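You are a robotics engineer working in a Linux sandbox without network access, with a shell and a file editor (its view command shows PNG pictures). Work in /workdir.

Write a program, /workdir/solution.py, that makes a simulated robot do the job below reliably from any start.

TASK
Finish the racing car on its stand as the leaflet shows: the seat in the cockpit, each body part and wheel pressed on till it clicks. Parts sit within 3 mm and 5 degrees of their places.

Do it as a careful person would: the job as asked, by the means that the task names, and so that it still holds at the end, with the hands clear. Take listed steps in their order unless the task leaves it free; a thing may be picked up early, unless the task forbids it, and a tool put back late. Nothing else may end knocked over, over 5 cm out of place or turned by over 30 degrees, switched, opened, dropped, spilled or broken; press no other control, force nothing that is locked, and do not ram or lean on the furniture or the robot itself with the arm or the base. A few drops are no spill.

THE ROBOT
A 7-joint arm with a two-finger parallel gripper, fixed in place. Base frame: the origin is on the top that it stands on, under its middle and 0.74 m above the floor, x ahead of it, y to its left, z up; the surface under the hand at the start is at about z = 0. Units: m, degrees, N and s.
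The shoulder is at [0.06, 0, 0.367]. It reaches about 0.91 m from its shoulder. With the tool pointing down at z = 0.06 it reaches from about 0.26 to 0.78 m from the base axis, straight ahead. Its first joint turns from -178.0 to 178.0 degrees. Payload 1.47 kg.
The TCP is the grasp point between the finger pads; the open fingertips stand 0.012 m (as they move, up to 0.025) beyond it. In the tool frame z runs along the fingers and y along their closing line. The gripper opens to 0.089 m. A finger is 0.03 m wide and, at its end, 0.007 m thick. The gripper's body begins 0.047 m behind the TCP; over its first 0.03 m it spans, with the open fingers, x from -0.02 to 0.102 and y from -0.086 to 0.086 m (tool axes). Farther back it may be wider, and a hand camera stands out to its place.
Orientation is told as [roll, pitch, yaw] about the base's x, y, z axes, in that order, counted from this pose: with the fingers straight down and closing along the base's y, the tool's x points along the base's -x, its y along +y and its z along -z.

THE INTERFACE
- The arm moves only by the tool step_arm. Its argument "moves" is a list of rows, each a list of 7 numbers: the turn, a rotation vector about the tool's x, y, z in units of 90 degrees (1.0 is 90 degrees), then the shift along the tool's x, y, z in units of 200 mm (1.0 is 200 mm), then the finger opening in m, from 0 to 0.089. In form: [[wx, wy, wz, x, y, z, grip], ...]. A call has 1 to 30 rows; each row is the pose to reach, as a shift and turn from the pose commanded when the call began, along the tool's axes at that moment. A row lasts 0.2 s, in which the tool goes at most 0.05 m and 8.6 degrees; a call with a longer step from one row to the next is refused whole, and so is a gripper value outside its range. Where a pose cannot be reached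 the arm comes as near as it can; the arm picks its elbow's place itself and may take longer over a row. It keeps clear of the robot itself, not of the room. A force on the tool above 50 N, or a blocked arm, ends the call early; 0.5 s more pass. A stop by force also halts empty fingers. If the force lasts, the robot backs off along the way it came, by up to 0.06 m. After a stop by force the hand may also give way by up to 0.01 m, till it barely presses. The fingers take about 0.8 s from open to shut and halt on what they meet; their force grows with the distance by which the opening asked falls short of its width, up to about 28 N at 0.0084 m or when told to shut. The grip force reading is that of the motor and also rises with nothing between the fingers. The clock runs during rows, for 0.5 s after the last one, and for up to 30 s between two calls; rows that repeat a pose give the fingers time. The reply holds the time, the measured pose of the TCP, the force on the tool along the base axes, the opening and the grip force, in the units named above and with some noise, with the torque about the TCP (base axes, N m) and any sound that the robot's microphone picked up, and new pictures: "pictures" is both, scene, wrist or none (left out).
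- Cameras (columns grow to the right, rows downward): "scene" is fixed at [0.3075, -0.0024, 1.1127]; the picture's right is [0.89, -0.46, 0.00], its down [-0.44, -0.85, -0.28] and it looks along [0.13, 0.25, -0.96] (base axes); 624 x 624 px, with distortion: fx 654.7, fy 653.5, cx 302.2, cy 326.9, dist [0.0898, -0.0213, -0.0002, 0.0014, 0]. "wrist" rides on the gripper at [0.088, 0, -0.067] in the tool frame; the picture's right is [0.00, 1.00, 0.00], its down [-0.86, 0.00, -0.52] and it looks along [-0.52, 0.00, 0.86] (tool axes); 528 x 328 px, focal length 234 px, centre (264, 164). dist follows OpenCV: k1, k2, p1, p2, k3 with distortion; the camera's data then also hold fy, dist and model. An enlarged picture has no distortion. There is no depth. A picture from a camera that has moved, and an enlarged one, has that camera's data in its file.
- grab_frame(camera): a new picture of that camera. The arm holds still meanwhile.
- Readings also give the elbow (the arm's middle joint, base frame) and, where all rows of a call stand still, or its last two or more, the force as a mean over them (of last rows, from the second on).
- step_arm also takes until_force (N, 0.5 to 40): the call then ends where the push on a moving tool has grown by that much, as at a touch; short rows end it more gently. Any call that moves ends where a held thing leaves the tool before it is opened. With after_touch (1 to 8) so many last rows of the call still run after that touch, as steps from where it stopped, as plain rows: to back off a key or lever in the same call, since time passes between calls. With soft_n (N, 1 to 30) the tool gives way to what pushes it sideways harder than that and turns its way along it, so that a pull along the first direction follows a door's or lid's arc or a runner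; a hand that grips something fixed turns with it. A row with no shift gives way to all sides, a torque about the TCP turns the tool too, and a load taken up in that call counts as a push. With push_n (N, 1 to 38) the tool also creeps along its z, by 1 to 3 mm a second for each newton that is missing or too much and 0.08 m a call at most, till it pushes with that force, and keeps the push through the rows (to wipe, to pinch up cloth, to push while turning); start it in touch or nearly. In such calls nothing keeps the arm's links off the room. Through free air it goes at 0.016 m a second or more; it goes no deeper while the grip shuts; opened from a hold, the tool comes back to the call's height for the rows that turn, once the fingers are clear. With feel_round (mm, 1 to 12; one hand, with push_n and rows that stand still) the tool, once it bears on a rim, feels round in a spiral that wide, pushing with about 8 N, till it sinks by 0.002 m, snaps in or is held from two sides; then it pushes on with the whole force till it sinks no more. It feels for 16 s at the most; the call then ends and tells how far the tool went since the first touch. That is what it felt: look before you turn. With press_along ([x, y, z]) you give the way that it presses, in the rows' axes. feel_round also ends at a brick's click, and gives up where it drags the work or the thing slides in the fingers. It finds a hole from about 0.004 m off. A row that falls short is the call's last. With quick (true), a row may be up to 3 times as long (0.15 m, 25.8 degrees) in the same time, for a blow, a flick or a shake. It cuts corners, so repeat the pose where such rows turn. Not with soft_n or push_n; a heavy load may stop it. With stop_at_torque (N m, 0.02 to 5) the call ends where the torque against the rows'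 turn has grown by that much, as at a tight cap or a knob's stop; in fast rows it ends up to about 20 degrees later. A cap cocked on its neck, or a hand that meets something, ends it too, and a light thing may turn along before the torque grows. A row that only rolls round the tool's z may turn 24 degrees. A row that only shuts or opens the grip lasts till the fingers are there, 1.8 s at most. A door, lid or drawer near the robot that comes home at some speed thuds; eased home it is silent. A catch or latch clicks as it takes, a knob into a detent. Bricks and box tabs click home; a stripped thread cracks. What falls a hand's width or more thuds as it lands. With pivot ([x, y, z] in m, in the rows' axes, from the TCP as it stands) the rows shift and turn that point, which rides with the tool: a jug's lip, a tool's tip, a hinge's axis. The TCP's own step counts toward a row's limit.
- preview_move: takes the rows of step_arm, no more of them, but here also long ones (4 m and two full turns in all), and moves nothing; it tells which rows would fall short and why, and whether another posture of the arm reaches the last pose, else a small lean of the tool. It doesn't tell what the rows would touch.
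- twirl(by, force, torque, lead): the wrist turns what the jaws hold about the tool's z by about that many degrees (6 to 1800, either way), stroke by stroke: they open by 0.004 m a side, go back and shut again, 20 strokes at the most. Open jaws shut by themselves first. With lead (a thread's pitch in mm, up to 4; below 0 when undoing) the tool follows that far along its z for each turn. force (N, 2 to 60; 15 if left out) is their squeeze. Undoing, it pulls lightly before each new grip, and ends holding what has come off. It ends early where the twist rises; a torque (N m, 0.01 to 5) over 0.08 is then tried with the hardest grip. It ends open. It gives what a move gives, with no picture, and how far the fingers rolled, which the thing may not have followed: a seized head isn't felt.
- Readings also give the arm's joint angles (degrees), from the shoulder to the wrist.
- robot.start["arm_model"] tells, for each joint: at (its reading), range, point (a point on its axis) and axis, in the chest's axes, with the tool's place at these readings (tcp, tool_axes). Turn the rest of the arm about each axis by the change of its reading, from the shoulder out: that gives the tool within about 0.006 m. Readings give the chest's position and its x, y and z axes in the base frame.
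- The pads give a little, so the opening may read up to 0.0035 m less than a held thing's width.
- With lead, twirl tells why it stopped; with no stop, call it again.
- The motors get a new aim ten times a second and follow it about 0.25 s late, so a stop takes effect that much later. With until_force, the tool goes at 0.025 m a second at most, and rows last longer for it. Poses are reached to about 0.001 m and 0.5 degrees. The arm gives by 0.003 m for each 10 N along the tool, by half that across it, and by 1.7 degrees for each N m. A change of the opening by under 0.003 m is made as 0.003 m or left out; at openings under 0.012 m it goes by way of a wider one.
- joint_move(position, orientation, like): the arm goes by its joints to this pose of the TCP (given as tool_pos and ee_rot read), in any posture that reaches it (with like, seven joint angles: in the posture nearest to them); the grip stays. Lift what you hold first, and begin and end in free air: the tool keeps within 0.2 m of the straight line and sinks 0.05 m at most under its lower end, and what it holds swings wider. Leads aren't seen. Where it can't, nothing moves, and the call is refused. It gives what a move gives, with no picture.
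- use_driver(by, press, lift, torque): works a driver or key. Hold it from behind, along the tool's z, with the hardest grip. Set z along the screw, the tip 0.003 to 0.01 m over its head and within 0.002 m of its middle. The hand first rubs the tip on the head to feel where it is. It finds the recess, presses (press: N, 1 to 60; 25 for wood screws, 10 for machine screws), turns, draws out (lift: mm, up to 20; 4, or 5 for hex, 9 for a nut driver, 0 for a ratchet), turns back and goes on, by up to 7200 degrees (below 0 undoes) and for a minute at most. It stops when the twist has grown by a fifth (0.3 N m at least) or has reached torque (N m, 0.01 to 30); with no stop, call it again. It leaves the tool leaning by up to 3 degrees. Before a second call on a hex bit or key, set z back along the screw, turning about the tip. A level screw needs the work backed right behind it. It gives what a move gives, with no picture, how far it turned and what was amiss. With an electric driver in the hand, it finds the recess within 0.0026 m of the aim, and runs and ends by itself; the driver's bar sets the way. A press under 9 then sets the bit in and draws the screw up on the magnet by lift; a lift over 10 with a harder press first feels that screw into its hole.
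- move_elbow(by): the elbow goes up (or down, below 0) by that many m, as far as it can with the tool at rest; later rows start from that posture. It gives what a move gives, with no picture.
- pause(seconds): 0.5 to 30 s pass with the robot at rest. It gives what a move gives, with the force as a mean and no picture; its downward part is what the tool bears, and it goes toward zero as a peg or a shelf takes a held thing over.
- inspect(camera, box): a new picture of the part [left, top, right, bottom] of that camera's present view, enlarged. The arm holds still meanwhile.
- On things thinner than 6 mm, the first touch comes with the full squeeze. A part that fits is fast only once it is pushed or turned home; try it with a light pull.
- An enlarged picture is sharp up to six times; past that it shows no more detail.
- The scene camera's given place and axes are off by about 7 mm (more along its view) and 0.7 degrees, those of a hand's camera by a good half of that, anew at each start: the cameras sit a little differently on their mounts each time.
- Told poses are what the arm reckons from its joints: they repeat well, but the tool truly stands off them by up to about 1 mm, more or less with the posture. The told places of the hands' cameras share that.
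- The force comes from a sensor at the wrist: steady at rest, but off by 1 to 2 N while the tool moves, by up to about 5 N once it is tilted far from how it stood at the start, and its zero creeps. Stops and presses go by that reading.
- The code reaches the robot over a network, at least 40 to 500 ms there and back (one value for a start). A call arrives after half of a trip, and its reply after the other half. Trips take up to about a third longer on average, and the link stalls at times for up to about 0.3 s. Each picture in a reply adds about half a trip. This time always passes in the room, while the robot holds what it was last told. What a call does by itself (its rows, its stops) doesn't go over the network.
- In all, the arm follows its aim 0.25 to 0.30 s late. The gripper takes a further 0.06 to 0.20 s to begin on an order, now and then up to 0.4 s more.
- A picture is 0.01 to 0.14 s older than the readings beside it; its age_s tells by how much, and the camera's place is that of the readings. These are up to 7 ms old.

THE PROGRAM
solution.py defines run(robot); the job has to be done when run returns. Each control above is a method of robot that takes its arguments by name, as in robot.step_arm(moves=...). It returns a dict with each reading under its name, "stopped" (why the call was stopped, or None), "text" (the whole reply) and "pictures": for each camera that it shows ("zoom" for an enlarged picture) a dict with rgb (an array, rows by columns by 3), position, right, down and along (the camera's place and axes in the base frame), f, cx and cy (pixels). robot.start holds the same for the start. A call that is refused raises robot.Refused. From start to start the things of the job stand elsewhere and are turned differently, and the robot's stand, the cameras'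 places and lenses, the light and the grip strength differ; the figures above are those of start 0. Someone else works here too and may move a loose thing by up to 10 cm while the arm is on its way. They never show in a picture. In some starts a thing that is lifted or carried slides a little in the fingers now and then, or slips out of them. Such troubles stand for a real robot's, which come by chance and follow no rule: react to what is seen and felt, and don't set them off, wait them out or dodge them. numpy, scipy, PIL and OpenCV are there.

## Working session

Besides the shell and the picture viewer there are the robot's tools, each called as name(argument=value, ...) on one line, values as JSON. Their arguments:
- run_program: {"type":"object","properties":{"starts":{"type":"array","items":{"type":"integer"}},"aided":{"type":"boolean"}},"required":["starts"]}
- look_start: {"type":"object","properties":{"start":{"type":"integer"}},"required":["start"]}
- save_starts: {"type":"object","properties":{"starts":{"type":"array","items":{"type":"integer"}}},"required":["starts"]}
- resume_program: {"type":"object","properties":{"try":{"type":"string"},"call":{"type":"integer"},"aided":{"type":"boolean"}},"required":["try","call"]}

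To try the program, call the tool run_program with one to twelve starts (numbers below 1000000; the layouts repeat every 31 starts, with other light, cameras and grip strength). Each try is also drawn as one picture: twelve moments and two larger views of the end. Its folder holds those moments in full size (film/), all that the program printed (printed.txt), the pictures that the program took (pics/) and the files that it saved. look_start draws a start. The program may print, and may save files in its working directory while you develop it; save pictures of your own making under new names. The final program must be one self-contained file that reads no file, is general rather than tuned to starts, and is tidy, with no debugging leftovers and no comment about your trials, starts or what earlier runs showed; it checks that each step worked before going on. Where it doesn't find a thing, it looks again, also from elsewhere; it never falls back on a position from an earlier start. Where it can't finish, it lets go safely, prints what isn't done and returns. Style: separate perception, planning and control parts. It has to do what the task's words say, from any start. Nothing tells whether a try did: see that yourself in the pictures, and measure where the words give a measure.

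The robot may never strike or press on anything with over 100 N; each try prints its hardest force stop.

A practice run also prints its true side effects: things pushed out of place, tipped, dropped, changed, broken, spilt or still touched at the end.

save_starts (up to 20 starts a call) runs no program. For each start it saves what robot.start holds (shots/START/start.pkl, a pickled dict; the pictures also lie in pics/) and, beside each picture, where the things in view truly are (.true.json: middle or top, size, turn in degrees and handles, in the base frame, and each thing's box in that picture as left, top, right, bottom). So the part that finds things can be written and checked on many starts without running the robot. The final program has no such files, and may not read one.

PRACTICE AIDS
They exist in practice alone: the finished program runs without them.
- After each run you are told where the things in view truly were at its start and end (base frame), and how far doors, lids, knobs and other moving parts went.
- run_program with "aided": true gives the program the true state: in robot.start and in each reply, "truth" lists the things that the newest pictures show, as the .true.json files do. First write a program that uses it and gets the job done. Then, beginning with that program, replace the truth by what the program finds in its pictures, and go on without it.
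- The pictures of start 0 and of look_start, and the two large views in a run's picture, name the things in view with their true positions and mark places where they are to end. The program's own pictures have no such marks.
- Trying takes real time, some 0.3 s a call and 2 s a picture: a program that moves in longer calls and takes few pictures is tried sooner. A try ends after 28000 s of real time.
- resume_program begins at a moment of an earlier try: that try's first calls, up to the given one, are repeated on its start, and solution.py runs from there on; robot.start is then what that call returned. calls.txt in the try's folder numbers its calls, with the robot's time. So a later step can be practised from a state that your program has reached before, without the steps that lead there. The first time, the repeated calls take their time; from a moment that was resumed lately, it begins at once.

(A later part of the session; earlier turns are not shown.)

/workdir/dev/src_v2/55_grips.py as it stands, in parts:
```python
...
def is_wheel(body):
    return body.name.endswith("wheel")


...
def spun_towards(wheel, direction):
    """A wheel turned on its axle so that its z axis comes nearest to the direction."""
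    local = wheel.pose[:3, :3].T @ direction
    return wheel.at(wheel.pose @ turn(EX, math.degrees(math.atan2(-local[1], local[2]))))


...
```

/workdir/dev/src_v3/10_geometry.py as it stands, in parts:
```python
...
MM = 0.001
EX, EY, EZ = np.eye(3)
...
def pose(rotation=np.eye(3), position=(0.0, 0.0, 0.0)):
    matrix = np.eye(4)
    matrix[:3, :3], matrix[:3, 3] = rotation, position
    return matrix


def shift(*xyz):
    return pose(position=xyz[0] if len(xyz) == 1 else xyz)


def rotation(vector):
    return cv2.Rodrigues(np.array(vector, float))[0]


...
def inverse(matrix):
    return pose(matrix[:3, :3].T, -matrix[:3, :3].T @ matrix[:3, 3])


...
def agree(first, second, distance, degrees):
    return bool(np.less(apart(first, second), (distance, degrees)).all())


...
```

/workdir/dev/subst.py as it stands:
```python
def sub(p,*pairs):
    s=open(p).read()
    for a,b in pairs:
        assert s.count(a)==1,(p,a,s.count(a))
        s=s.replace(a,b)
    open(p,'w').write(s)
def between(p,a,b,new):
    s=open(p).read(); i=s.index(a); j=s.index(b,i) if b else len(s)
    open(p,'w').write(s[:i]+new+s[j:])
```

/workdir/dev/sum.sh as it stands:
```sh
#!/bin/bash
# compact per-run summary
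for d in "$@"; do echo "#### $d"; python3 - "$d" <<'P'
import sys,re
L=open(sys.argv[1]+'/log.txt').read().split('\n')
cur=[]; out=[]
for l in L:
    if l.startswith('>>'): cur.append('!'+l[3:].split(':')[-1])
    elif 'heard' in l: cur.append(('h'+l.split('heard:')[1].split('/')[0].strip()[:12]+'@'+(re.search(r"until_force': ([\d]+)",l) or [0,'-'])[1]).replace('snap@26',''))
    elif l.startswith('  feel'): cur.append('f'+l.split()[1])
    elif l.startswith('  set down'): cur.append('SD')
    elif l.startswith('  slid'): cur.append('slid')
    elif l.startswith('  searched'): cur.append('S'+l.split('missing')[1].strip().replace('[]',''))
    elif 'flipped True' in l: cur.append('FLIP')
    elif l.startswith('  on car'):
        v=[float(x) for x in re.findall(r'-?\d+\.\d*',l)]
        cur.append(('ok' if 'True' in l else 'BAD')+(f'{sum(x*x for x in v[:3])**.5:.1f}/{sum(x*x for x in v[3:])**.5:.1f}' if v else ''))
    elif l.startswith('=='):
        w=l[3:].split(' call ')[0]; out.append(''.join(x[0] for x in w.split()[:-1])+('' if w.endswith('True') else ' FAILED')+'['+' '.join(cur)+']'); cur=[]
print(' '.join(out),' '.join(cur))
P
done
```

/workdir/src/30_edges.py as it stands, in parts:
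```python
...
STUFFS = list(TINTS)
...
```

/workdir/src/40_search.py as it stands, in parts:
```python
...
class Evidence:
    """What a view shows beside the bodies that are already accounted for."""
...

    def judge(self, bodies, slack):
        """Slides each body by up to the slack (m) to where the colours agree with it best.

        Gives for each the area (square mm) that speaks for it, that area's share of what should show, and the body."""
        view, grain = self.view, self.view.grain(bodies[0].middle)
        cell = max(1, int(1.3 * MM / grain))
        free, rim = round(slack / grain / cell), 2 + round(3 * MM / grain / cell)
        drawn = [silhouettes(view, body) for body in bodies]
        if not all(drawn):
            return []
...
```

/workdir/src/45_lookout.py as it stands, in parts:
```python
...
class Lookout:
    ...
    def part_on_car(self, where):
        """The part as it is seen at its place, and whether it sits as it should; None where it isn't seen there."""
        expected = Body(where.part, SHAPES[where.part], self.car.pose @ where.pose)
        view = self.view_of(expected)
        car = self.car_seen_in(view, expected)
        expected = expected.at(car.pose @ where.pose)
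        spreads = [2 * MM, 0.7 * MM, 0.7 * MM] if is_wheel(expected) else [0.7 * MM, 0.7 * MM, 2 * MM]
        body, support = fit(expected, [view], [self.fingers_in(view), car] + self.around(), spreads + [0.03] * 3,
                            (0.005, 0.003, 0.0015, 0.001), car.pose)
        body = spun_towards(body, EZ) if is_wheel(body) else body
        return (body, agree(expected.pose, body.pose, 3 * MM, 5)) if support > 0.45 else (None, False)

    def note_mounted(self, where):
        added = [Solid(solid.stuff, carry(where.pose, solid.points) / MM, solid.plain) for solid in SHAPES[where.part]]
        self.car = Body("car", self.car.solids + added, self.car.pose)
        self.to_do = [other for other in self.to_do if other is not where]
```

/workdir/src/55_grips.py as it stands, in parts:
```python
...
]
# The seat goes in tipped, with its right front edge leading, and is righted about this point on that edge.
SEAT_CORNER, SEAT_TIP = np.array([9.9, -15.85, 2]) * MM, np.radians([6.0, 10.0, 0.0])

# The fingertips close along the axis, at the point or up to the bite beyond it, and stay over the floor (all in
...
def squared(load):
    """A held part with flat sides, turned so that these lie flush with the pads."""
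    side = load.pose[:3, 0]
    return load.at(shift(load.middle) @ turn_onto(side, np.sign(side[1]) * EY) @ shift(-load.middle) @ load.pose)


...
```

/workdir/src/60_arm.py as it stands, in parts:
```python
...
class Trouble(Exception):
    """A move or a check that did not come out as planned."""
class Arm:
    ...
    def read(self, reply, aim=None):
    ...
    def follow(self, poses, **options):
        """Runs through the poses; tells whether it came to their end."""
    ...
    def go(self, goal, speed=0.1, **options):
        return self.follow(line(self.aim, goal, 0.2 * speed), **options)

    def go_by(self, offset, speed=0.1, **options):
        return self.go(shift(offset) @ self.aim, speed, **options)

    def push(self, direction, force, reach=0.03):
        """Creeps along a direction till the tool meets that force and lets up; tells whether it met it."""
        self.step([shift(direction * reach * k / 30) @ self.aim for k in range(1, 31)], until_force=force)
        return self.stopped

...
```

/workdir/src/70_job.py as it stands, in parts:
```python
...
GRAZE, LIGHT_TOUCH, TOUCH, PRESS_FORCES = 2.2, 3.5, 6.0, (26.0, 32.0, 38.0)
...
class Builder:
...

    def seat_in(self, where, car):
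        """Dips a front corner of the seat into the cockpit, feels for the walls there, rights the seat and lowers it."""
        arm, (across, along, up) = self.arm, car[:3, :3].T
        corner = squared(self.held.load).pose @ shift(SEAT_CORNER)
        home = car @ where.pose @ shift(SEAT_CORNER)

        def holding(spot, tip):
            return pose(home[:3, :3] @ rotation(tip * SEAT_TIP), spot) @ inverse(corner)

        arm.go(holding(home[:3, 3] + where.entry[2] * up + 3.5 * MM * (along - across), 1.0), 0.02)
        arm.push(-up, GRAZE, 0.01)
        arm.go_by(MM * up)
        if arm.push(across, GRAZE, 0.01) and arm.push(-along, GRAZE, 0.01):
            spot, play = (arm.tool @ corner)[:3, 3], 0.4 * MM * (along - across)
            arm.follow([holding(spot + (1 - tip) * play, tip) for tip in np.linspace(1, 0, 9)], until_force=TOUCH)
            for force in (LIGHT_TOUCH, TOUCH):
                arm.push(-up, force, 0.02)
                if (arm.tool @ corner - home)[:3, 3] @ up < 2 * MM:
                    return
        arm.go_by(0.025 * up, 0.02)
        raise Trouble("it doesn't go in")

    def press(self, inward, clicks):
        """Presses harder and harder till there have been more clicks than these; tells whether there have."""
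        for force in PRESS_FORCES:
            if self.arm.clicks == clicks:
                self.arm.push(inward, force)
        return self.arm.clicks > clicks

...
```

View /workdir/v/a.png

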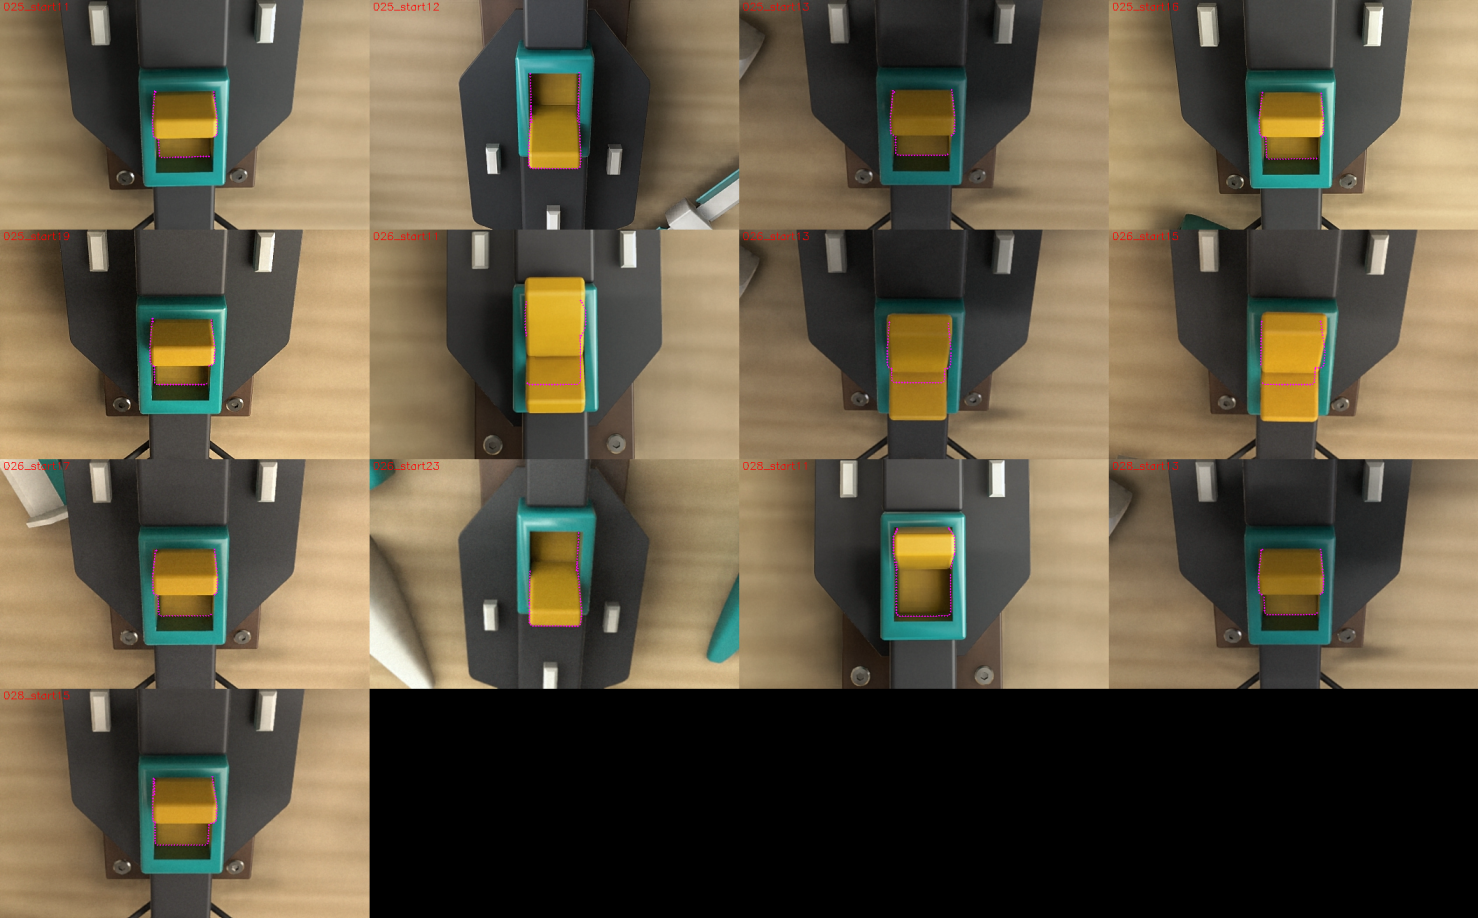

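```bash
cd /workdir; python3 - <<'E'
exec(open('dev/subst.py').read())
between('src/70_job.py','    def seat_in(','    def press(self','''    def seat_in(self, where, car):
        """Dips a front corner of the seat into the cockpit, feels for the walls there, rights the seat and lowers it."""
        arm, (across, along, up) = self.arm, car[:3, :3].T
        corner = squared(self.held.load).pose @ shift(SEAT_CORNER)
        home = car @ where.pose @ shift(SEAT_CORNER)

        def holding(spot, tip):
            return pose(home[:3, :3] @ rotation(tip * SEAT_TIP), spot) @ inverse(corner)

        arm.go(holding(home[:3, 3] + where.entry[2] * up + 3.5 * MM * (along - across), 1.0), 0.02)
        arm.push(-up, GRAZE, 0.01)
        dipped = (arm.tool @ corner)[:3, 3] @ up
        arm.go_by(MM * up)
        if all(arm.push(way, GRAZE, 0.01) for way in (across, -along) * 2):
            spot, play = (arm.tool @ corner)[:3, 3], 0.4 * MM * (along - across)
            arm.follow([holding(spot + (1 - tip) * play, tip) for tip in np.linspace(1, 0, 9)], until_force=TOUCH)
            for force in (LIGHT_TOUCH, TOUCH):
                arm.push(-up, force, 0.02)
                if dipped - (arm.tool @ corner)[:3, 3] @ up > SEAT_SINKS:
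                    return
        arm.go_by(0.025 * up, 0.02)
        raise Trouble("it doesn't go in")

''')
sub('src/55_grips.py',
('''# The seat goes in tipped, with its right front edge leading, and is righted about this point on that edge.
SEAT_CORNER, SEAT_TIP = np.array([9.9, -15.85, 2]) * MM, np.radians([6.0, 10.0, 0.0])
''','''# The seat goes in tipped, is righted about this point on its leading edge, and then has to sink so far at the least.
SEAT_CORNER, SEAT_TIP, SEAT_SINKS = np.array([9.9, -15.85, 2]) * MM, np.radians([6.0, 10.0, 0.0]), 13.5 * MM
'''))
sub('src/45_lookout.py',
('''        body = spun_towards(body, EZ) if is_wheel(body) else body
        return (body, agree(expected.pose, body.pose, 3 * MM, 5)) if support > 0.45 else (None, False)
''','''        body = spun_towards(body, EZ) if is_wheel(body) else body
        if where.part == "seat":
            within, beside = Evidence(view, []).colour_round(expected, "yellow")
            return (expected, True) if within > 250 and beside < 70 else (None, False)
        return (body, agree(expected.pose, body.pose, 3 * MM, 5)) if support > 0.45 else (None, False)
'''))
sub('src/40_search.py',
('''    def judge(self, bodies, slack):
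''','''    def colour_round(self, body, stuff):
        """The area (square mm) that shows a stuff within a body's outline, and that close beside it."""
        grain, seen = self.view.grain(body.middle), self.shares[..., STUFFS.index(stuff)] > 0.6
        within = ~Evidence(self.view, [body]).open
        beside = (cv2.distanceTransform((~within).astype(np.uint8), cv2.DIST_L2, 3) < 0.012 / grain) & ~within
        return [(seen & self.open & area).sum() * (grain / MM) ** 2 for area in (within, beside)]

    def judge(self, bodies, slack):
'''))
E
dev/build.sh dev/hooks.py; awk '/== seat/{f=1} f; /== right side pod/{exit}' runs/026_start23/log.txt | cut -c1-300
```

```text
== seat True call 79 t 85.6
  pick right pod ((0, 1, 0, 0, 0, 0), np.float64(0.0708), [0.0, 0.0, 0.0], True)
  pick right pod ((0, 1, 0, 0, 0, 0), np.float64(0.0708), [0.0, 0.0, 0.0], True)
  travel -> [-75.6    0.38   0.11 169.08   0.01   0.  ] j [-56.0, 10.0, -18.0, 148.0, 8.0, 22.0, -17.0] call 82
   fit#25 refine right pod sup 1.00 moved [-0.02 -0.12 -0.07  0.01  0.    0.08]
  refine right pod [ 155.49 -368.44   -0.05   -0.04    0.02  115.4 ]
  pick right pod ((0, 1, 0, 0, 0, 0), np.float64(0.0708), [0.0, 0.0, 0.0], True)
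   fit#26 refine right pod sup 1.00 moved [-0.01 -0.11 -0.08  0.   -0.   -0.04]
  refine right pod [ 155.48 -368.55   -0.12   -0.04    0.01  115.36]
   fit#27 load_in right pod sup 0.98 moved [-0.37 -0.19 -0.07 -0.03 -0.    0.03]
  travel -> [-60.44   0.35   0.09  29.63  -0.06  -0.1 ] j [-56.0, 11.0, -4.0, 153.0, 2.0, 16.0, -152.0] call 96
   fit#28 load_in right pod sup 1.00 moved [-0.05 -0.07 -0.01 -0.    0.   -0.11]
   fit#29 load_in right pod sup 0.98 moved [-0.01 -0.07 -0.02 -0.01  0.   -0.03]
   fit#0 car_seen_in car sup 0.63 moved [-0.49  0.7  -0.28 -0.03 -0.14 -0.06]
   call 101 step_arm {'until_force': 6.0} stopped in row 7: FORCE | force: [0.2, 0.4, 0.6] / gripper_width: 0.0568
  push 6.0 True [ 234.4 -302.7   65.4]
   call 102 step_arm {'push_n': 9.0, 'feel_round': 2, 'press_along': [0.004952879681930747, 0.002627009488235289, 0.9999842837785027]}  | force: [-1.9, 0.4, 7.0] / mean force: [-1.01, 1.06, 7.77] / gripper_width: 0.0568 / the tool went since the first touch: [-0.0006, 0.0006, -0.0043]
  feel 2 [ 233.6 -302.1   61.1]
   call 103 step_arm {'until_force': 6.0} stopped in row 4: FORCE | force: [-0.4, -0.5, 0.6] / gripper_width: 0.0568
  push 6.0 True [ 233.6 -301.6   61.2]
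   call 104 step_arm {'until_force': 26.0} stopped in row 12: FORCE | force: [-0.6, -2.5, 0.7] / gripper_width: 0.0568 / heard: snap
  push 26.0 True [ 233.8 -302.    59.6]
   call 106 step_arm {} stopped in row 3: the force on the tool passed its limit at 50 N (the readings are from after the stop) | force: [0.5, 0.1, 0.1] / gripper_width: 0.0624 / stops so far: 1, the hardest at 50 N
   fit#0 car_seen_in car sup 0.60 moved [-0.51  0.61 -0.57 -0.   -0.09 -0.05]
   fit#30 part_on_car right pod sup 1.00 moved [ 0.01  0.04 -0.56  0.21 -0.11 -0.13]
  on car True [-0.56 -0.45 -1.1   0.3  -0.12 -0.18]
== right side pod True call 108 t 138.8
```

run_program(starts=[13,15,18,20,21,22])

```text
start 13: the program ran to its end; ended at 634 s after 437 calls; force stops 0; side effects: none; picture: runs/030_start13/film.png
truly, at the start (base frame, m): racing seat middle [0.454, -0.112, 0.018], turned -121.0 degrees; front aerofoil middle [0.251, -0.033, 0.008], turned -99.0 degrees; nose cone middle [0.832, -0.057, 0.009], turned 99.0 degrees; left side pod middle [0.45, 0.105, 0.012], turned -114.0 degrees; right side pod middle [0.428, -0.198, 0.012], turned 117.0 degrees; engine cowl middle [0.351, 0.048, 0.018], turned 97.0 degrees; tail spoiler middle [0.59, -0.326, 0.021], turned -142.0 degrees; yellow-ringed slick tyre middle [0.375, 0.155, 0.024], turned -45.0 degrees; red-ringed slick tyre middle [0.322, 0.208, 0.024], turned -45.0 degrees; yellow-ringed slick tyre middle [0.607, -0.077, 0.024], turned -45.0 degrees; red-ringed slick tyre middle [0.661, -0.131, 0.024], turned -45.0 degrees; car leaflet middle [0.642, 0.139, 0.133], turned -47.0 degrees
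truly, at the end (base frame, m): racing seat middle [0.438, -0.015, 0.056], turned -45.0 degrees; front aerofoil middle [0.356, -0.097, 0.041], turned -45.0 degrees; nose cone middle [0.386, -0.067, 0.059], turned -45.0 degrees; left side pod middle [0.442, 0.03, 0.046], turned -45.0 degrees; right side pod middle [0.482, -0.011, 0.046], turned -45.0 degrees; engine cowl middle [0.49, 0.037, 0.068], turned -45.0 degrees; tail spoiler middle [0.539, 0.087, 0.071], turned -45.0 degrees; yellow-ringed slick tyre middle [0.355, -0.026, 0.05], turned 45.0 degrees; red-ringed slick tyre middle [0.48, 0.098, 0.05], turned 45.0 degrees; yellow-ringed slick tyre middle [0.427, -0.097, 0.05], turned -137.0 degrees; red-ringed slick tyre middle [0.551, 0.028, 0.05], turned 45.0 degrees; car leaflet middle [0.642, 0.139, 0.133], turned -47.0 degrees
right rear wheel: the arm was stopped on its way
Done: the car is finished

start 15: the program ran to its end; ended at 644 s after 427 calls; force stops 0; side effects: none; picture: runs/030_start15/film.png
truly, at the start (base frame, m): racing seat middle [0.487, 0.4, 0.018], turned 70.0 degrees; front aerofoil middle [0.352, 0.092, 0.008], turned 40.0 degrees; nose cone middle [0.572, 0.079, 0.009], turned -10.0 degrees; left side pod middle [-0.042, 0.358, 0.012], turned 87.0 degrees; right side pod middle [0.533, 0.241, 0.012], turned -91.0 degrees; engine cowl middle [0.187, 0.106, 0.018], turned 165.0 degrees; tail spoiler middle [0.406, 0.203, 0.021], turned 125.0 degrees; yellow-ringed slick tyre middle [0.106, 0.325, 0.024], turned 0.0 degrees; red-ringed slick tyre middle [0.03, 0.325, 0.024], turned 0.0 degrees; yellow-ringed slick tyre middle [0.434, 0.325, 0.024], turned 0.0 degrees; red-ringed slick tyre middle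 [0.51, 0.325, 0.024], turned 0.0 degrees; car leaflet middle [0.264, 0.532, 0.133], turned -1.0 degrees
truly, at the end (base frame, m): racing seat middle [0.27, 0.25, 0.056], turned 0.0 degrees; front aerofoil middle [0.27, 0.133, 0.041], turned 0.0 degrees; nose cone middle [0.27, 0.175, 0.059], turned 0.0 degrees; left side pod middle [0.242, 0.283, 0.046], turned 0.0 degrees; right side pod middle [0.299, 0.283, 0.046], turned 0.0 degrees; engine cowl middle [0.27, 0.322, 0.068], turned 0.0 degrees; tail spoiler middle [0.27, 0.392, 0.071], turned -1.0 degrees; yellow-ringed slick tyre middle [0.22, 0.183, 0.05], turned 90.0 degrees; red-ringed slick tyre middle [0.221, 0.359, 0.05], turned -90.0 degrees; yellow-ringed slick tyre middle [0.321, 0.183, 0.05], turned 90.0 degrees; red-ringed slick tyre middle [0.32, 0.359, 0.05], turned -90.0 degrees; car leaflet middle [0.264, 0.532, 0.133], turned -1.0 degrees
engine cowl: there is no good approach
Done: the car is finished

start 18: the program ran to its end; ended at 729 s after 443 calls; force stops 0; side effects: none; picture: runs/030_start18/film.png
truly, at the start (base frame, m): racing seat middle [0.505, 0.376, 0.018], turned -87.0 degrees; front aerofoil middle [0.259, 0.104, 0.008], turned 74.0 degrees; nose cone middle [0.607, 0.131, 0.009], turned -92.0 degrees; left side pod middle [0.313, 0.382, 0.012], turned 91.0 degrees; right side pod middle [0.583, 0.395, 0.012], turned 179.0 degrees; engine cowl middle [0.533, 0.222, 0.018], turned 9.0 degrees; tail spoiler middle [0.722, 0.089, 0.021], turned -141.0 degrees; yellow-ringed slick tyre middle [0.206, 0.325, 0.024], turned 0.0 degrees; red-ringed slick tyre middle [0.13, 0.325, 0.024], turned 0.0 degrees; yellow-ringed slick tyre middle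 [0.534, 0.325, 0.024], turned 0.0 degrees; red-ringed slick tyre middle [0.61, 0.325, 0.024], turned 0.0 degrees
truly, at the end (base frame, m): racing seat middle [0.37, 0.25, 0.056], turned 0.0 degrees; front aerofoil middle [0.37, 0.133, 0.041], turned 0.0 degrees; nose cone middle [0.37, 0.175, 0.059], turned 0.0 degrees; left side pod middle [0.342, 0.283, 0.046], turned 0.0 degrees; right side pod middle [0.399, 0.283, 0.046], turned 0.0 degrees; engine cowl middle [0.37, 0.322, 0.068], turned 0.0 degrees; tail spoiler middle [0.37, 0.392, 0.071], turned 0.0 degrees; yellow-ringed slick tyre middle [0.32, 0.183, 0.05], turned 90.0 degrees; red-ringed slick tyre middle [0.321, 0.359, 0.05], turned 90.0 degrees; yellow-ringed slick tyre middle [0.421, 0.183, 0.05], turned 90.0 degrees; red-ringed slick tyre middle [0.42, 0.359, 0.05], turned -90.0 degrees; car leaflet middle [0.336, 0.528, 0.133], turned 1.0 degrees
right rear wheel: it slipped out of the fingers
right rear wheel: there is no way there
right rear wheel: there is no way there
Done: the car is finished

start 20: the program ran to its end; ended at 532 s after 373 calls; force stops 0; side effects: none; picture: runs/030_start20/film.png
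truly, at the start (base frame, m): racing seat middle [0.33, 0.296, 0.018], turned 70.0 degrees; front aerofoil middle [0.447, 0.099, 0.008], turned 45.0 degrees; nose cone middle [0.682, 0.199, 0.009], turned -69.0 degrees; left side pod middle [0.391, 0.424, 0.012], turned -48.0 degrees; right side pod middle [0.561, 0.333, 0.012], turned 53.0 degrees; engine cowl middle [0.345, 0.217, 0.018], turned -116.0 degrees; tail spoiler middle [0.783, 0.224, 0.021], turned 79.0 degrees; yellow-ringed slick tyre middle [0.306, 0.375, 0.024], turned 0.0 degrees; red-ringed slick tyre middle [0.23, 0.375, 0.024], turned 0.0 degrees; yellow-ringed slick tyre middle [0.634, 0.375, 0.024], turned 0.0 degrees; red-ringed slick tyre middle [0.71, 0.375, 0.024], turned 0.0 degrees; car leaflet middle [0.352, 0.585, 0.133], turned 1.0 degrees
truly, at the end (base frame, m): racing seat middle [0.47, 0.3, 0.056], turned 0.0 degrees; front aerofoil middle [0.47, 0.183, 0.041], turned 0.0 degrees; nose cone middle [0.47, 0.225, 0.059], turned 0.0 degrees; left side pod middle [0.442, 0.333, 0.046], turned 0.0 degrees; right side pod middle [0.499, 0.333, 0.046], turned 0.0 degrees; engine cowl middle [0.47, 0.372, 0.068], turned 0.0 degrees; tail spoiler middle [0.47, 0.442, 0.071], turned 0.0 degrees; yellow-ringed slick tyre middle [0.42, 0.233, 0.05], turned 90.0 degrees; red-ringed slick tyre middle [0.421, 0.409, 0.05], turned 90.0 degrees; yellow-ringed slick tyre middle [0.521, 0.233, 0.05], turned 90.0 degrees; red-ringed slick tyre middle [0.52, 0.409, 0.05], turned -90.0 degrees; car leaflet middle [0.352, 0.585, 0.133], turned 1.0 degrees; gear spacer middle [0.048, 0.285, 0.004], turned 0.0 degrees; coupling cup middle [0.01, 0.215, 0.014], turned 180.0 degrees; thumb nut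 middle [-0.01, 0.285, 0.007], turned 180.0 degrees; bearing bridge middle [-0.016, 0.365, 0.006], turned 0.0 degrees
left side pod: it has been moved
Done: the car is finished

start 21: the program ran to its end; ended at 874 s after 578 calls; force stops 0; side effects: none; picture: runs/030_start21/film.png
truly, at the start (base frame, m): racing seat middle [0.503, 0.362, 0.018], turned 118.0 degrees; front aerofoil middle [0.229, 0.181, 0.008], turned -179.0 degrees; nose cone middle [0.635, 0.255, 0.009], turned -76.0 degrees; left side pod middle [0.147, 0.526, 0.012], turned -108.0 degrees; right side pod middle [0.53, 0.226, 0.012], turned -91.0 degrees; engine cowl middle [0.332, 0.273, 0.018], turned 179.0 degrees; tail spoiler middle [0.536, 0.101, 0.021], turned -141.0 degrees; yellow-ringed slick tyre middle [0.256, 0.375, 0.024], turned 0.0 degrees; red-ringed slick tyre middle [0.18, 0.375, 0.024], turned 0.0 degrees; yellow-ringed slick tyre middle [0.584, 0.375, 0.024], turned 0.0 degrees; red-ringed slick tyre middle [0.66, 0.375, 0.024], turned 0.0 degrees
truly, at the end (base frame, m): racing seat middle [0.42, 0.3, 0.056], turned 0.0 degrees; front aerofoil middle [0.42, 0.183, 0.041], turned 0.0 degrees; nose cone middle [0.42, 0.225, 0.059], turned 0.0 degrees; left side pod middle [0.392, 0.333, 0.046], turned 0.0 degrees; right side pod middle [0.449, 0.333, 0.046], turned 1.0 degrees; engine cowl middle [0.42, 0.372, 0.068], turned 0.0 degrees; tail spoiler middle [0.42, 0.442, 0.071], turned 0.0 degrees; yellow-ringed slick tyre middle [0.37, 0.233, 0.05], turned -90.0 degrees; red-ringed slick tyre middle [0.371, 0.409, 0.05], turned 90.0 degrees; yellow-ringed slick tyre middle [0.471, 0.233, 0.05], turned 90.0 degrees; red-ringed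 slick tyre middle [0.47, 0.409, 0.05], turned -90.0 degrees; car leaflet middle [0.422, 0.585, 0.133], turned -1.0 degrees; gear spacer middle [-0.002, 0.285, 0.004], turned 0.0 degrees
seat: it has been moved
right side pod: there is no good approach
right side pod: there is no good approach
right side pod: there is no good approach
right side pod: there is no good approach
right side pod: there is no good approach
right side pod: there is no good approach
Done: the car is finished

start 22: the program ran to its end; ended at 651 s after 426 calls; force stops 0; side effects: none; picture: runs/030_start22/film.png
truly, at the start (base frame, m): racing seat middle [0.557, 0.213, 0.018], turned 131.0 degrees; front aerofoil middle [0.282, 0.035, 0.008], turned -162.0 degrees; nose cone middle [0.467, 0.139, 0.009], turned -141.0 degrees; left side pod middle [0.051, 0.398, 0.012], turned -86.0 degrees; right side pod middle [0.612, 0.432, 0.012], turned 4.0 degrees; engine cowl middle [0.169, 0.206, 0.018], turned -4.0 degrees; tail spoiler middle [0.673, 0.259, 0.021], turned 156.0 degrees; yellow-ringed slick tyre middle [0.156, 0.325, 0.024], turned 0.0 degrees; red-ringed slick tyre middle [0.08, 0.325, 0.024], turned 0.0 degrees; yellow-ringed slick tyre middle [0.484, 0.325, 0.024], turned 0.0 degrees; red-ringed slick tyre middle [0.56, 0.325, 0.024], turned 0.0 degrees; car leaflet middle [0.312, 0.508, 0.133], turned 1.0 degrees
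truly, at the end (base frame, m): racing seat middle [0.32, 0.25, 0.056], turned 0.0 degrees; front aerofoil middle [0.32, 0.133, 0.041], turned 0.0 degrees; nose cone middle [0.32, 0.175, 0.059], turned 0.0 degrees; left side pod middle [0.292, 0.283, 0.046], turned 0.0 degrees; right side pod middle [0.349, 0.283, 0.046], turned 0.0 degrees; engine cowl middle [0.32, 0.322, 0.068], turned 1.0 degrees; tail spoiler middle [0.32, 0.392, 0.071], turned 0.0 degrees; yellow-ringed slick tyre middle [0.27, 0.183, 0.05], turned -90.0 degrees; red-ringed slick tyre middle [0.271, 0.359, 0.05], turned -90.0 degrees; yellow-ringed slick tyre middle [0.371, 0.183, 0.05], turned 90.0 degrees; red-ringed slick tyre middle [0.37, 0.359, 0.05], turned 90.0 degrees; car leaflet middle [0.312, 0.508, 0.133], turned 1.0 degrees
tail spoiler: it has shifted in the fingers
right rear wheel: the arm was stopped on its way
left rear wheel: the arm was stopped on its way
Done: the car is finished
```

```bash
cd /workdir; ls runs/030_start21 | grep -v '^o' ; dev/sum.sh runs/030_*; awk '/== seat/{f=1} f; /== right side pod/{exit}' runs/030_start21/log.txt | grep -v "fit#" | cut -c1-260 | head -70
```

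```text
calls.txt
film
film.png
fits.pkl
log.txt
pics
printed.txt
solution.py
#### runs/030_start13
s[S ok0.1/0.1] rsp[f2 h ok0.8/0.5] lsp[SD h ok0.7/0.8] ec[h ok0.9/0.5] fa[SD h ok0.9/0.8] nc[SD f2 h ok1.6/2.3] ts[h ok0.5/0.6] rfw[FLIP h ok0.2/0.1] lfw[h ok0.1/0.1] rrw[! the arm was stopped on its way h ok0.5/0.1] lrw[FLIP f2 h ok0.5/0.1] ! the car is finished
#### runs/030_start15
s[S ok1.4/0.0] rsp[h ok1.8/1.3] lsp[f2 h ok1.4/0.6] ec[! there is no good approach SD slid f2 h ok0.9/1.9] fa[f2 h ok1.8/1.0] nc[h ok2.2/2.5] ts[f2 h ok1.3/0.9] rfw[FLIP f2 h ok1.2/0.2] lfw[h ok0.9/0.3] rrw[h ok0.4/0.2] lrw[FLIP f2 h ok1.3/0.2] ! the car is finished
#### runs/030_start18
s[S ok0.2/0.1] rsp[f2 h ok0.7/0.5] lsp[SD h ok0.5/0.6] ec[slid h ok1.0/1.5] fa[h ok1.0/0.9] nc[f2 hsnap@32 ok0.8/1.7] ts[f2 h ok1.0/0.3] rfw[f2 h ok0.7/0.0] lfw[h ok0.6/0.2] rrw[! it slipped out of the fingers S ! there is no way there ! there is no way there SD S FLIP h ok0.9/0.2] lrw[FLIP slid f2 h ok1.2/0.0] ! the car is finished
#### runs/030_start20
s[S ok0.3/0.0] rsp[h ok1.3/1.0] lsp[! it has been moved h ok1.1/0.6] ec[f2 h ok0.1/0.2] fa[h ok0.9/1.0] nc[f2 h ok1.3/1.8] ts[h ok0.5/2.5] rfw[h ok0.7/0.1] lfw[FLIP f2 h ok0.5/0.3] rrw[f2 h ok0.6/0.2] lrw[f2 h ok1.0/0.3] ! the car is finished
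#### runs/030_start21
s[S ! it has been moved S ok0.6/0.1] rsp[! there is no good approach ! there is no good approach ! there is no good approach ! there is no good approach ! there is no good approach ! there is no good approach SD f2 h ok1.2/1.5] lsp[SD f2 h ok1.0/0.6] ec[h ok2.3/1.3] fa[f2 h ok0.8/0.8] nc[f2 h ok1.4/1.9] ts[f2 h ok0.5/0.3] rfw[f2 h ok0.6/0.2] lfw[f2 h ok0.6/0.2] rrw[h ok0.8/0.1] lrw[f2 h ok0.8/0.3] ! the car is finished
#### runs/030_start22
s[S ok0.8/0.1] rsp[slid f2 h ok1.6/1.4] lsp[f2 h ok1.9/1.2] ec[SD slid h ok0.5/2.2] fa[f2 h ok0.9/0.4] nc[h ok1.6/2.7] ts[slid ! it has shifted in the fingers SD slid f2 h ok1.8/0.3] rfw[FLIP f2 h ok0.8/0.2] lfw[h ok0.9/0.2] rrw[! the arm was stopped on its way h ok0.7/0.3] lrw[! the arm was stopped on its way FLIP f2 h ok1.3/0.3] ! the car is finished
== seat True call 80 t 111.8
  pick right pod ((2, 1, 0, 0, 0, 0), np.float64(0.0394), [0.0, 0.0, 0.0], False)
  pick right pod ((2, 1, 0, 0, 0, 0), np.float64(0.0394), [0.0, 0.0, 0.0], False)
  travel -> [ 26.14   0.51   0.11 206.94   0.02  -0.01] j [37.0, 28.0, -11.0, 118.0, 8.0, 34.0, 21.0] call 83
  refine right pod [530.62 226.1   -0.37   0.06   0.03 -91.05]
  pick right pod ((0, -1, -12, 0, 0, 0), np.float64(0.0633), [0.0, 0.0, 0.0], True)
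  elbow [38.0, 28.0, -18.0, 121.0, 38.0, 32.0, 82.0] [0. 0. 0. 0. 0. 0.] t: 124.7
  travel -> [ 22.98   0.51   0.11 294.03  10.95  -4.9 ] j [38.0, 28.0, -18.0, 121.0, 38.0, 32.0, 82.0] call 89
  refine right pod [529.64 225.8   -0.24   0.07   0.01 -90.94]
  pick right pod ((2, 1, 0, 0, 0, 0), np.float64(0.0394), [0.0, 0.0, 0.0], False)
  travel -> [ 26.07   0.51   0.11 207.01   0.05  -0.02] j [37.0, 28.0, -11.0, 118.0, 10.0, 34.0, 20.0] call 94
  refine right pod [530.59 225.86  -0.53   0.11   0.03 -91.  ]
  pick right pod ((0, -1, -12, 0, 0, 0), np.float64(0.0633), [0.0, 0.0, 0.0], True)
  elbow [39.0, 28.0, -19.0, 121.0, 39.0, 32.0, 80.0] [0. 0. 0. 0. 0. 0.] t: 137.9
  travel -> [ 22.95   0.51   0.11 293.94  10.95  -4.92] j [39.0, 28.0, -19.0, 121.0, 39.0, 32.0, 80.0] call 100
  refine right pod [529.57 225.83  -0.39   0.12   0.01 -90.97]
  pick right pod ((2, 1, 0, 0, 0, 0), np.float64(0.0394), [0.0, 0.0, 0.0], False)
  travel -> [ 26.07   0.51   0.11 207.04   0.07  -0.04] j [38.0, 28.0, -12.0, 118.0, 11.0, 34.0, 19.0] call 105
  refine right pod [530.46 225.85  -0.67   0.16   0.02 -91.1 ]
  pick right pod ((0, -1, -12, 0, 0, 0), np.float64(0.0633), [0.0, 0.0, 0.0], True)
>> right side pod: there is no good approach
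  pick right pod ((0, -1, -12, 0, 0, 0), np.float64(0.0633), [0.0, 0.0, 0.0], True)
  pick right pod ((0, -1, -12, 0, 0, 0), np.float64(0.0633), [0.0, 0.0, 0.0], True)
  elbow [38.0, 28.0, -18.0, 121.0, 38.0, 33.0, 81.0] [0. 0. 0. 0. 0. 0.] t: 151.3
  travel -> [ 22.96   0.51   0.11 294.05  10.92  -4.97] j [38.0, 28.0, -18.0, 121.0, 38.0, 33.0, 81.0] call 111
  refine right pod [529.58 225.95  -0.46   0.17   0.   -91.03]
  pick right pod ((2, 1, 0, 0, 0, 0), np.float64(0.0394), [0.0, 0.0, 0.0], False)
  travel -> [ 26.08   0.51   0.11 207.1    0.1   -0.05] j [38.0, 28.0, -12.0, 118.0, 10.0, 34.0, 20.0] call 116
  refine right pod [530.46 226.03  -0.71   0.2    0.01 -91.07]
  pick right pod ((0, -1, -12, 0, 0, 0), np.float64(0.0633), [0.0, 0.0, 0.0], True)
  elbow [40.0, 28.0, -19.0, 122.0, 39.0, 32.0, 81.0] [0. 0. 0. 0. 0. 0.] t: 164.5
  travel -> [ 22.98   0.51   0.11 294.04  10.91  -5.  ] j [40.0, 28.0, -19.0, 122.0, 39.0, 32.0, 81.0] call 122
  refine right pod [529.62 226.1   -0.45   0.22  -0.01 -91.08]
  pick right pod ((2, 1, 0, 0, 0, 0), np.float64(0.0394), [0.0, 0.0, 0.0], False)
  travel -> [ 26.09   0.51   0.11 207.17   0.12  -0.06] j [37.0, 28.0, -11.0, 118.0, 10.0, 34.0, 20.0] call 127
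  refine right pod [530.42 225.93  -0.66   0.25  -0.   -91.06]
  pick right pod ((0, -1, -12, 0, 0, 0), np.float64(0.0633), [0.0, 0.0, 0.0], True)
  elbow [39.0, 28.0, -19.0, 122.0, 39.0, 32.0, 80.0] [0. 0. 0. 0. 0. 0.] t: 177.7
  travel -> [ 22.97   0.51   0.11 294.02  10.9   -5.03] j [39.0, 28.0, -19.0, 122.0, 39.0, 32.0, 80.0] call 133
  refine right pod [529.75 225.72  -0.47   0.25  -0.01 -91.05]
  pick right pod ((2, 1, 0, 0, 0, 0), np.float64(0.0394), [0.0, 0.0, 0.0], False)
>> right side pod: there is no good approach
  pick right pod ((2, 1, 0, 0, 0, 0), np.float64(0.0394), [0.0, 0.0, 0.0], False)
  pick right pod ((2, 1, 0, 0, 0, 0), np.float64(0.0394), [0.0, 0.0, 0.0], False)
  travel -> [ 26.04   0.51   0.11 207.09   0.14  -0.07] j [38.0, 28.0, -12.0, 118.0, 12.0, 34.0, 19.0] call 138
  refine right pod [530.54 225.92  -0.62   0.28  -0.   -91.04]
  pick right pod ((0, -1, -12, 0, 0, 0), np.float64(0.0633), [0.0, 0.0, 0.0], True)
  elbow [38.0, 28.0, -18.0, 121.0, 39.0, 33.0, 81.0] [0. 0. 0. 0. 0. 0.] t: 190.9
  travel -> [ 22.97   0.51   0.11 293.99  10.89  -5.04] j [38.0, 28.0, -18.0, 121.0, 39.0, 33.0, 81.0] call 144
  refine right pod [529.43 225.88  -0.43   0.28  -0.02 -91.1 ]
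  pick right pod ((2, 1, 0, 0, 0, 0), np.float64(0.0394), [0.0, 0.0, 0.0], False)
  travel -> [ 26.07   0.51   0.11 207.16   0.15  -0.08] j [38.0, 28.0, -12.0, 118.0, 10.0, 34.0, 20.0] call 149
  refine right pod [530.46 226.28  -0.57   0.31  -0.   -91.07]
  pick right pod ((0, -1, -12, 0, 0, 0), np.float64(0.0633), [0.0, 0.0, 0.0], True)
  elbow [40.0, 28.0, -20.0, 122.0, 39.0, 32.0, 80.0] [0. 0. 0. 0. 0. 0.] t: 203.9
  travel -> [ 23.01   0.51   0.11 294.06  10.88  -5.07] j [40.0, 28.0, -20.0, 122.0, 39.0, 32.0, 80.0] call 155
  refine right pod [529.75 226.04  -0.35   0.31  -0.02 -91.11]
  pick right pod ((2, 1, 0, 0, 0, 0), np.float64(0.0394), [0.0, 0.0, 0.0], False)
  travel -> [ 26.06   0.51   0.11 207.18   0.17  -0.09] j [39.0, 29.0, -13.0, 118.0, 12.0, 34.0, 19.0] call 160
  refine right pod [530.21 226.    -0.52   0.34  -0.   -91.08]
  pick right pod ((0, -1, -12, 0, 0, 0), np.float64(0.0633), [0.0, 0.0, 0.0], True)
>> right side pod: there is no good approach
  pick right pod ((0, -1, -12, 0, 0, 0), np.float64(0.0633), [0.0, 0.0, 0.0], True)
  pick right pod ((0, -1, -12, 0, 0, 0), np.float64(0.0633), [0.0, 0.0, 0.0], True)
  elbow [39.0, 28.0, -19.0, 122.0, 39.0, 32.0, 81.0] [0. 0. 0. 0. 0. 0.] t: 217.5
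  travel -> [ 23.     0.51   0.11 294.06  10.87  -5.09] j [39.0, 28.0, -19.0, 122.0, 39.0, 32.0, 81.0] call 166
  refine right pod [529.8  226.07  -0.43   0.33  -0.01 -91.08]
  pick right pod ((2, 1, 0, 0, 0, 0), np.float64(0.0394), [0.0, 0.0, 0.0], False)
  travel -> [ 26.06   0.51   0.11 207.14   0.19  -0.09] j [38.0, 28.0, -12.0, 118.0, 11.0, 34.0, 20.0] call 171
  refine right pod [530.25 226.07  -0.71   0.37   0.   -91.11]
```

```bash
cd /workdir; awk '/== left side pod/{f=1} f; /== engine cowl/{exit}' runs/030_start15/log.txt | grep -v "fit#" | cut -c1-260 | head -40; echo; awk '/== left front/{f=1} f; /== right rear/{exit}' runs/030_start18/log.txt | grep -v "fit#" | cut -c1-300 | head -60; grep -h "follow short" runs/030*/log.txt | cut -c1-420
```

```text
== left side pod True call 130 t 182.2
  pick cowl ((0, -1, -12, 18, 0, 0), np.float64(0.0433), [0.0, 0.0, 0.0], False)
  travel -> [ 39.48   0.22   0.12 142.25   7.22  20.27] j [50.0, -4.0, -16.0, 162.0, 6.0, 44.0, -48.0] call 133
  refine cowl [186.43 105.67   0.14   0.02   0.21 165.43]
  pick cowl ((1, -1, -12, 9, 0, 0), np.float64(0.0358), [0.0, 0.0, 0.0], False)
  travel -> [ 45.77   0.22   0.11 149.39   1.74  14.86] j [52.0, -6.0, -8.0, 165.0, 1.0, 36.0, -33.0] call 138
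  refine cowl [187.3  105.96   0.19   0.01   0.25 165.43]
  pick cowl ((1, -1, -12, 9, 0, 0), np.float64(0.0393), [0.0, 0.0, 0.0], False)
   preview would fall short: row 2 (row 2: the arm would meet the robot's body; short by 0.008 m and 0.0 degrees; no clear posture reaches the last pose from here; it does with the tool turned by [3.0, 14.0, -3.
  pick cowl ((1, 1, 12, -9, 0, 0), np.float64(0.0393), [0.0, 0.0, 0.0], False)
  travel -> [ 45.67   0.22   0.11 329.3    1.7   14.85] j [50.0, -6.0, -5.0, 165.0, 2.0, 36.0, 146.0] call 145
  refine cowl [185.74 105.51   0.23   0.04   0.23 165.42]
  pick cowl ((1, 1, 12, -9, 0, 0), np.float64(0.0358), [0.0, 0.0, 0.0], False)
   preview would fall short: row 2 (row 2: the arm would meet the robot's body; short by 0.009 m and 0.0 degrees; no clear posture reaches the last pose from here; it does with the tool turned by [-8.0, 13.0, 0.
  pick cowl ((0, -1, -24, 9, 0, 0), np.float64(0.0358), [0.0, 0.0, 0.0], False)
  travel -> [ 46.18   0.23   0.12 148.85  -4.38  25.16] j [45.0, 2.0, 4.0, 156.0, -4.0, 48.0, -26.0] call 152
  refine cowl [187.22 105.99   0.2    0.02   0.26 165.49]
  pick cowl ((0, -1, -24, 9, 0, 0), np.float64(0.0393), [0.0, 0.0, 0.0], False)
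   preview would fall short: row 2 (row 2: the arm would meet the robot's body; short by 0.007 m and 0.0 degrees; no clear posture reaches the last pose from here; it does with the tool turned by [2.0, 14.0, -6.
  pick cowl ((1, 1, 24, -9, 9, 0), np.float64(0.0393), [0.0, 0.0, 0.0], False)
  travel -> [ 47.16   0.23   0.11 329.75  -3.99  25.22] j [56.0, 4.0, -7.0, 154.0, -3.0, 47.0, 155.0] call 159
  refine cowl [185.86 105.32   0.12  -0.     0.19 165.48]
  pick cowl ((1, 1, 24, -9, 9, 0), np.float64(0.0393), [0.0, 0.0, 0.0], False)
   preview would fall short: row 2 (row 2: the arm would meet the robot's body; short by 0.008 m and 0.0 degrees; no clear posture reaches the last pose from here; it does with the tool turned by [-8.0, 12.0, -3
  pick cowl ((0, -1, -12, 18, 0, 0), np.float64(0.0433), [0.0, 0.0, 0.0], False)
>> engine cowl: there is no good approach
  pick cowl ((0, -1, -12, 18, 0, 0), np.float64(0.0433), [0.0, 0.0, 0.0], False)
  travel -> [ 39.46   0.22   0.12 142.07   7.15  20.28] j [47.0, -4.0, -12.0, 162.0, 7.0, 44.0, -49.0] call 166
  refine cowl [187.   105.89   0.07   0.04   0.23 165.4 ]
  pick cowl ((0, -1, -12, 18, 0, 0), np.float64(0.0433), [0.0, 0.0, 0.0], False)
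  refine cowl [187.2  106.    -0.05   0.05   0.25 165.44]
  elbow [37.0, 28.0, -14.0, 135.0, 112.0, 10.0, 3.0] [0. 0. 0. 0. 0. 0.] t: 253.2
  travel -> [ 16.25   0.43   0.06 283.97   6.32 -20.37] j [37.0, 28.0, -14.0, 135.0, 112.0, 10.0, 3.0] call 182
   call 183 step_arm {'until_force': 3.5} stopped in row 15: FORCE | force: [0.4, 0.3, 0.4] / gripper_width: 0.0296
  push 3.5 True [472.1 121.7  42.4]
  set down
  pick cowl ((0, 1, 0, 0, 0, 0), np.float64(0.0433), [0.0, 0.0, 0.0], True)
  pick cowl ((0, 1, 0, 0, 0, 0), np.float64(0.0433), [0.0, 0.0, 0.0], True)
  travel -> [ 16.55   0.44   0.12 106.73   0.     0.  ] j [28.0, 17.0, -11.0, 136.0, 7.0, 28.0, -78.0] call 189
  refine cowl [479.8  146.62  -0.33   0.02   0.05  -1.16]

== left front wheel True call 329 t 549.8
  pick rear wheel ((0, -1, 0, 0, 0, 0), np.float64(0.0558), [0.0, 0.0, 0.0], True)
  travel -> [ 30.29   0.64   0.12 210.54   0.    -0.  ] j [25.0, 48.0, 7.0, 81.0, -7.0, 51.0, 34.0] call 332
   facing eye 0.49 gold 0.94 flipped False
  refine rear wheel [610.19 325.65  23.72   0.     0.    -0.2 ]
  pick rear wheel ((0, -1, 0, 0, 0, 0), np.float64(0.0558), [0.0, 0.0, 0.0], True)
   facing eye 0.60 gold 0.95 flipped False
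  refine rear wheel [610.22 325.73  23.78   0.     0.02  -0.26]
   call 344 step_arm {'until_force': 6.0} stopped in row 6: the held thing left the tool | force: [-0.3, -0.1, -0.5] / gripper_width: 0.0279
  ! follow it slipped out of the fingers
>> right rear wheel: it slipped out of the fingers
  travel -> [ 30.4    0.44   0.42 180.     0.   -27.  ] j [20.0, -28.0, 9.0, 138.0, 7.0, 43.0, -5.0] call 348
   facing eye 0.97 gold 0.51 flipped False
   rec#74 [0.594, 0.325, 0.015] ('rear wheel', [0.5948, 0.3252, 0.0148], 163.5, 0.02, 0.94)
  searched; missing []
  pick rear wheel ((5, 1, 36, -9, 3, 0), np.float64(0.0558), [0.0, 0.0, 0.0], True)
  travel -> [25.77  0.63  0.1  69.08 37.02  2.94] j [11.0, 56.0, 5.0, 73.0, 35.0, 66.0, -141.0] call 354
   facing eye 0.97 gold 0.55 flipped False
  refine rear wheel [592.39 325.97  19.25 118.39 -17.39 119.45]
  pick rear wheel ((5, 1, 36, -9, 0, 0), np.float64(0.0558), [0.0, 0.0, 0.0], True)
   facing eye 0.98 gold 0.57 flipped False
  refine rear wheel [591.86 325.69  20.44 118.65 -17.17 118.6 ]
  ! travel there is no way there
>> right rear wheel: there is no way there
  ! travel there is no way there
>> right rear wheel: there is no way there
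  elbow [20.0, 42.0, -12.0, 113.0, 78.0, 50.0, 24.0] [0. 0. 0. 0. 0. 0.] t: 624.7
  travel -> [ 21.36   0.53   0.05 279.72  38.18 -15.11] j [20.0, 42.0, -12.0, 113.0, 78.0, 50.0, 24.0] call 373
   call 374 step_arm {'until_force': 3.5} stopped in row 16: FORCE | force: [-0.5, 0.0, 0.2] / gripper_width: 0.0428
  push 3.5 True [550.  191.6  36.5]
  set down
  travel -> [ 21.36   0.44   0.42 180.     0.   -27.  ] j [28.0, -28.0, -6.0, 138.0, -4.0, 42.0, 3.0] call 379
   facing eye -0.04 gold 0.89 flipped False
   rec#78 [0.548, 0.201, 0.015] ('rear wheel', [0.5474, 0.2005, 0.0208], 96.0, 1.0, 0.86)
  searched; missing []
  pick rear wheel ((0, -1, 0, 0, 0, 0), np.float64(0.0558), [0.0, 0.0, 0.0], True)
  travel -> [ 22.73   0.53   0.12 106.7    0.     0.  ] j [31.0, 29.0, -8.0, 115.0, 7.0, 36.0, -78.0] call 385
   facing eye 0.47 gold 0.00 flipped True
  refine rear wheel [546.59 201.19  20.96  -0.17  -0.19 -83.82]
  pick rear wheel ((0, 1, 0, 0, 0, 0), np.float64(0.0558), [0.0, 0.0, 0.0], True)
   facing eye -0.55 gold 0.00 flipped False
  refine rear wheel [546.42 200.92  20.62  -0.4   -0.45 -83.88]
  travel -> [42.08  0.54  0.07 42.64  0.53  0.6 ] j [30.0, 38.0, 12.0, 111.0, -14.0, 32.0, -128.0] call 398
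   call 403 step_arm {'until_force': 6.0} stopped in row 19: FORCE | force: [0.9, -1.0, -0.4] / gripper_width: 0.0415
  push 6.0 True [423.6 359.7  65.8]
   call 404 step_arm {'until_force': 26.0} stopped in row 17: FORCE | force: [1.7, -0.3, -1.5] / gripper_width: 0.0415 / heard: snap
  push 26.0 True [421.9 359.5  66.1]
  on car True [-0.89  0.27  0.06  0.01 -0.19  0.04]
== right rear wheel True call 408 t 678.3
  ~ follow short [-0.19  1.51 -4.07  0.4   0.5  -0.13] t: 554.4 / tool_pos: [0.6635, -0.1354, 0.1261] / ee_rot: [-0.4, 0.5, 135.1] / force: [-0.2, -0.1, 0.0] / mean force: [-0.09, -0.06, -0.06] / moment: [0.01, -0.01, -0.03] / gripper_width: 0.0696 / finger_force: 0.1 / joint angles: [-14.1, 42.3, 1.8, 90.6, -1.6, 46.5, 33.2] / elbow: [0.289, -0.0559, 0.5479] / joints allow a turn about the tool's z of: [170.0, -240.
  ~ follow short [ 0.03  1.92 -4.13  0.4   0.8   0.58] t: 558.9 / tool_pos: [0.5649, 0.3232, 0.1259] / ee_rot: [-0.4, 0.8, 179.2] / force: [0.5, -0.1, -0.2] / mean force: [0.48, -0.13, -0.11] / moment: [0.01, 0.08, 0.01] / gripper_width: 0.0696 / finger_force: 0.0 / joint angles: [25.3, 39.3, 8.6, 96.6, -8.0, 43.8, 38.5] / elbow: [0.261, 0.1039, 0.5612] / joints allow a turn about the tool's z of: [170.0, -240.0] / c
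  ~ follow short [-0.88 -0.36 -4.41  0.3   0.5  -0.34] t: 602.3 / tool_pos: [0.0845, 0.3252, 0.1262] / ee_rot: [-0.3, 0.5, 0.0] / force: [0.3, -0.3, 0.1] / mean force: [0.28, -0.32, 0.08] / moment: [0.05, 0.04, 0.0] / gripper_width: 0.0704 / finger_force: 0.2 / joint angles: [46.9, -0.8, 39.0, 158.2, 2.5, 22.8, -96.4] / elbow: [0.0608, 0.05, 0.6607] / joints allow a turn about the tool's z of: [270.0, -70.0] / chest 
```

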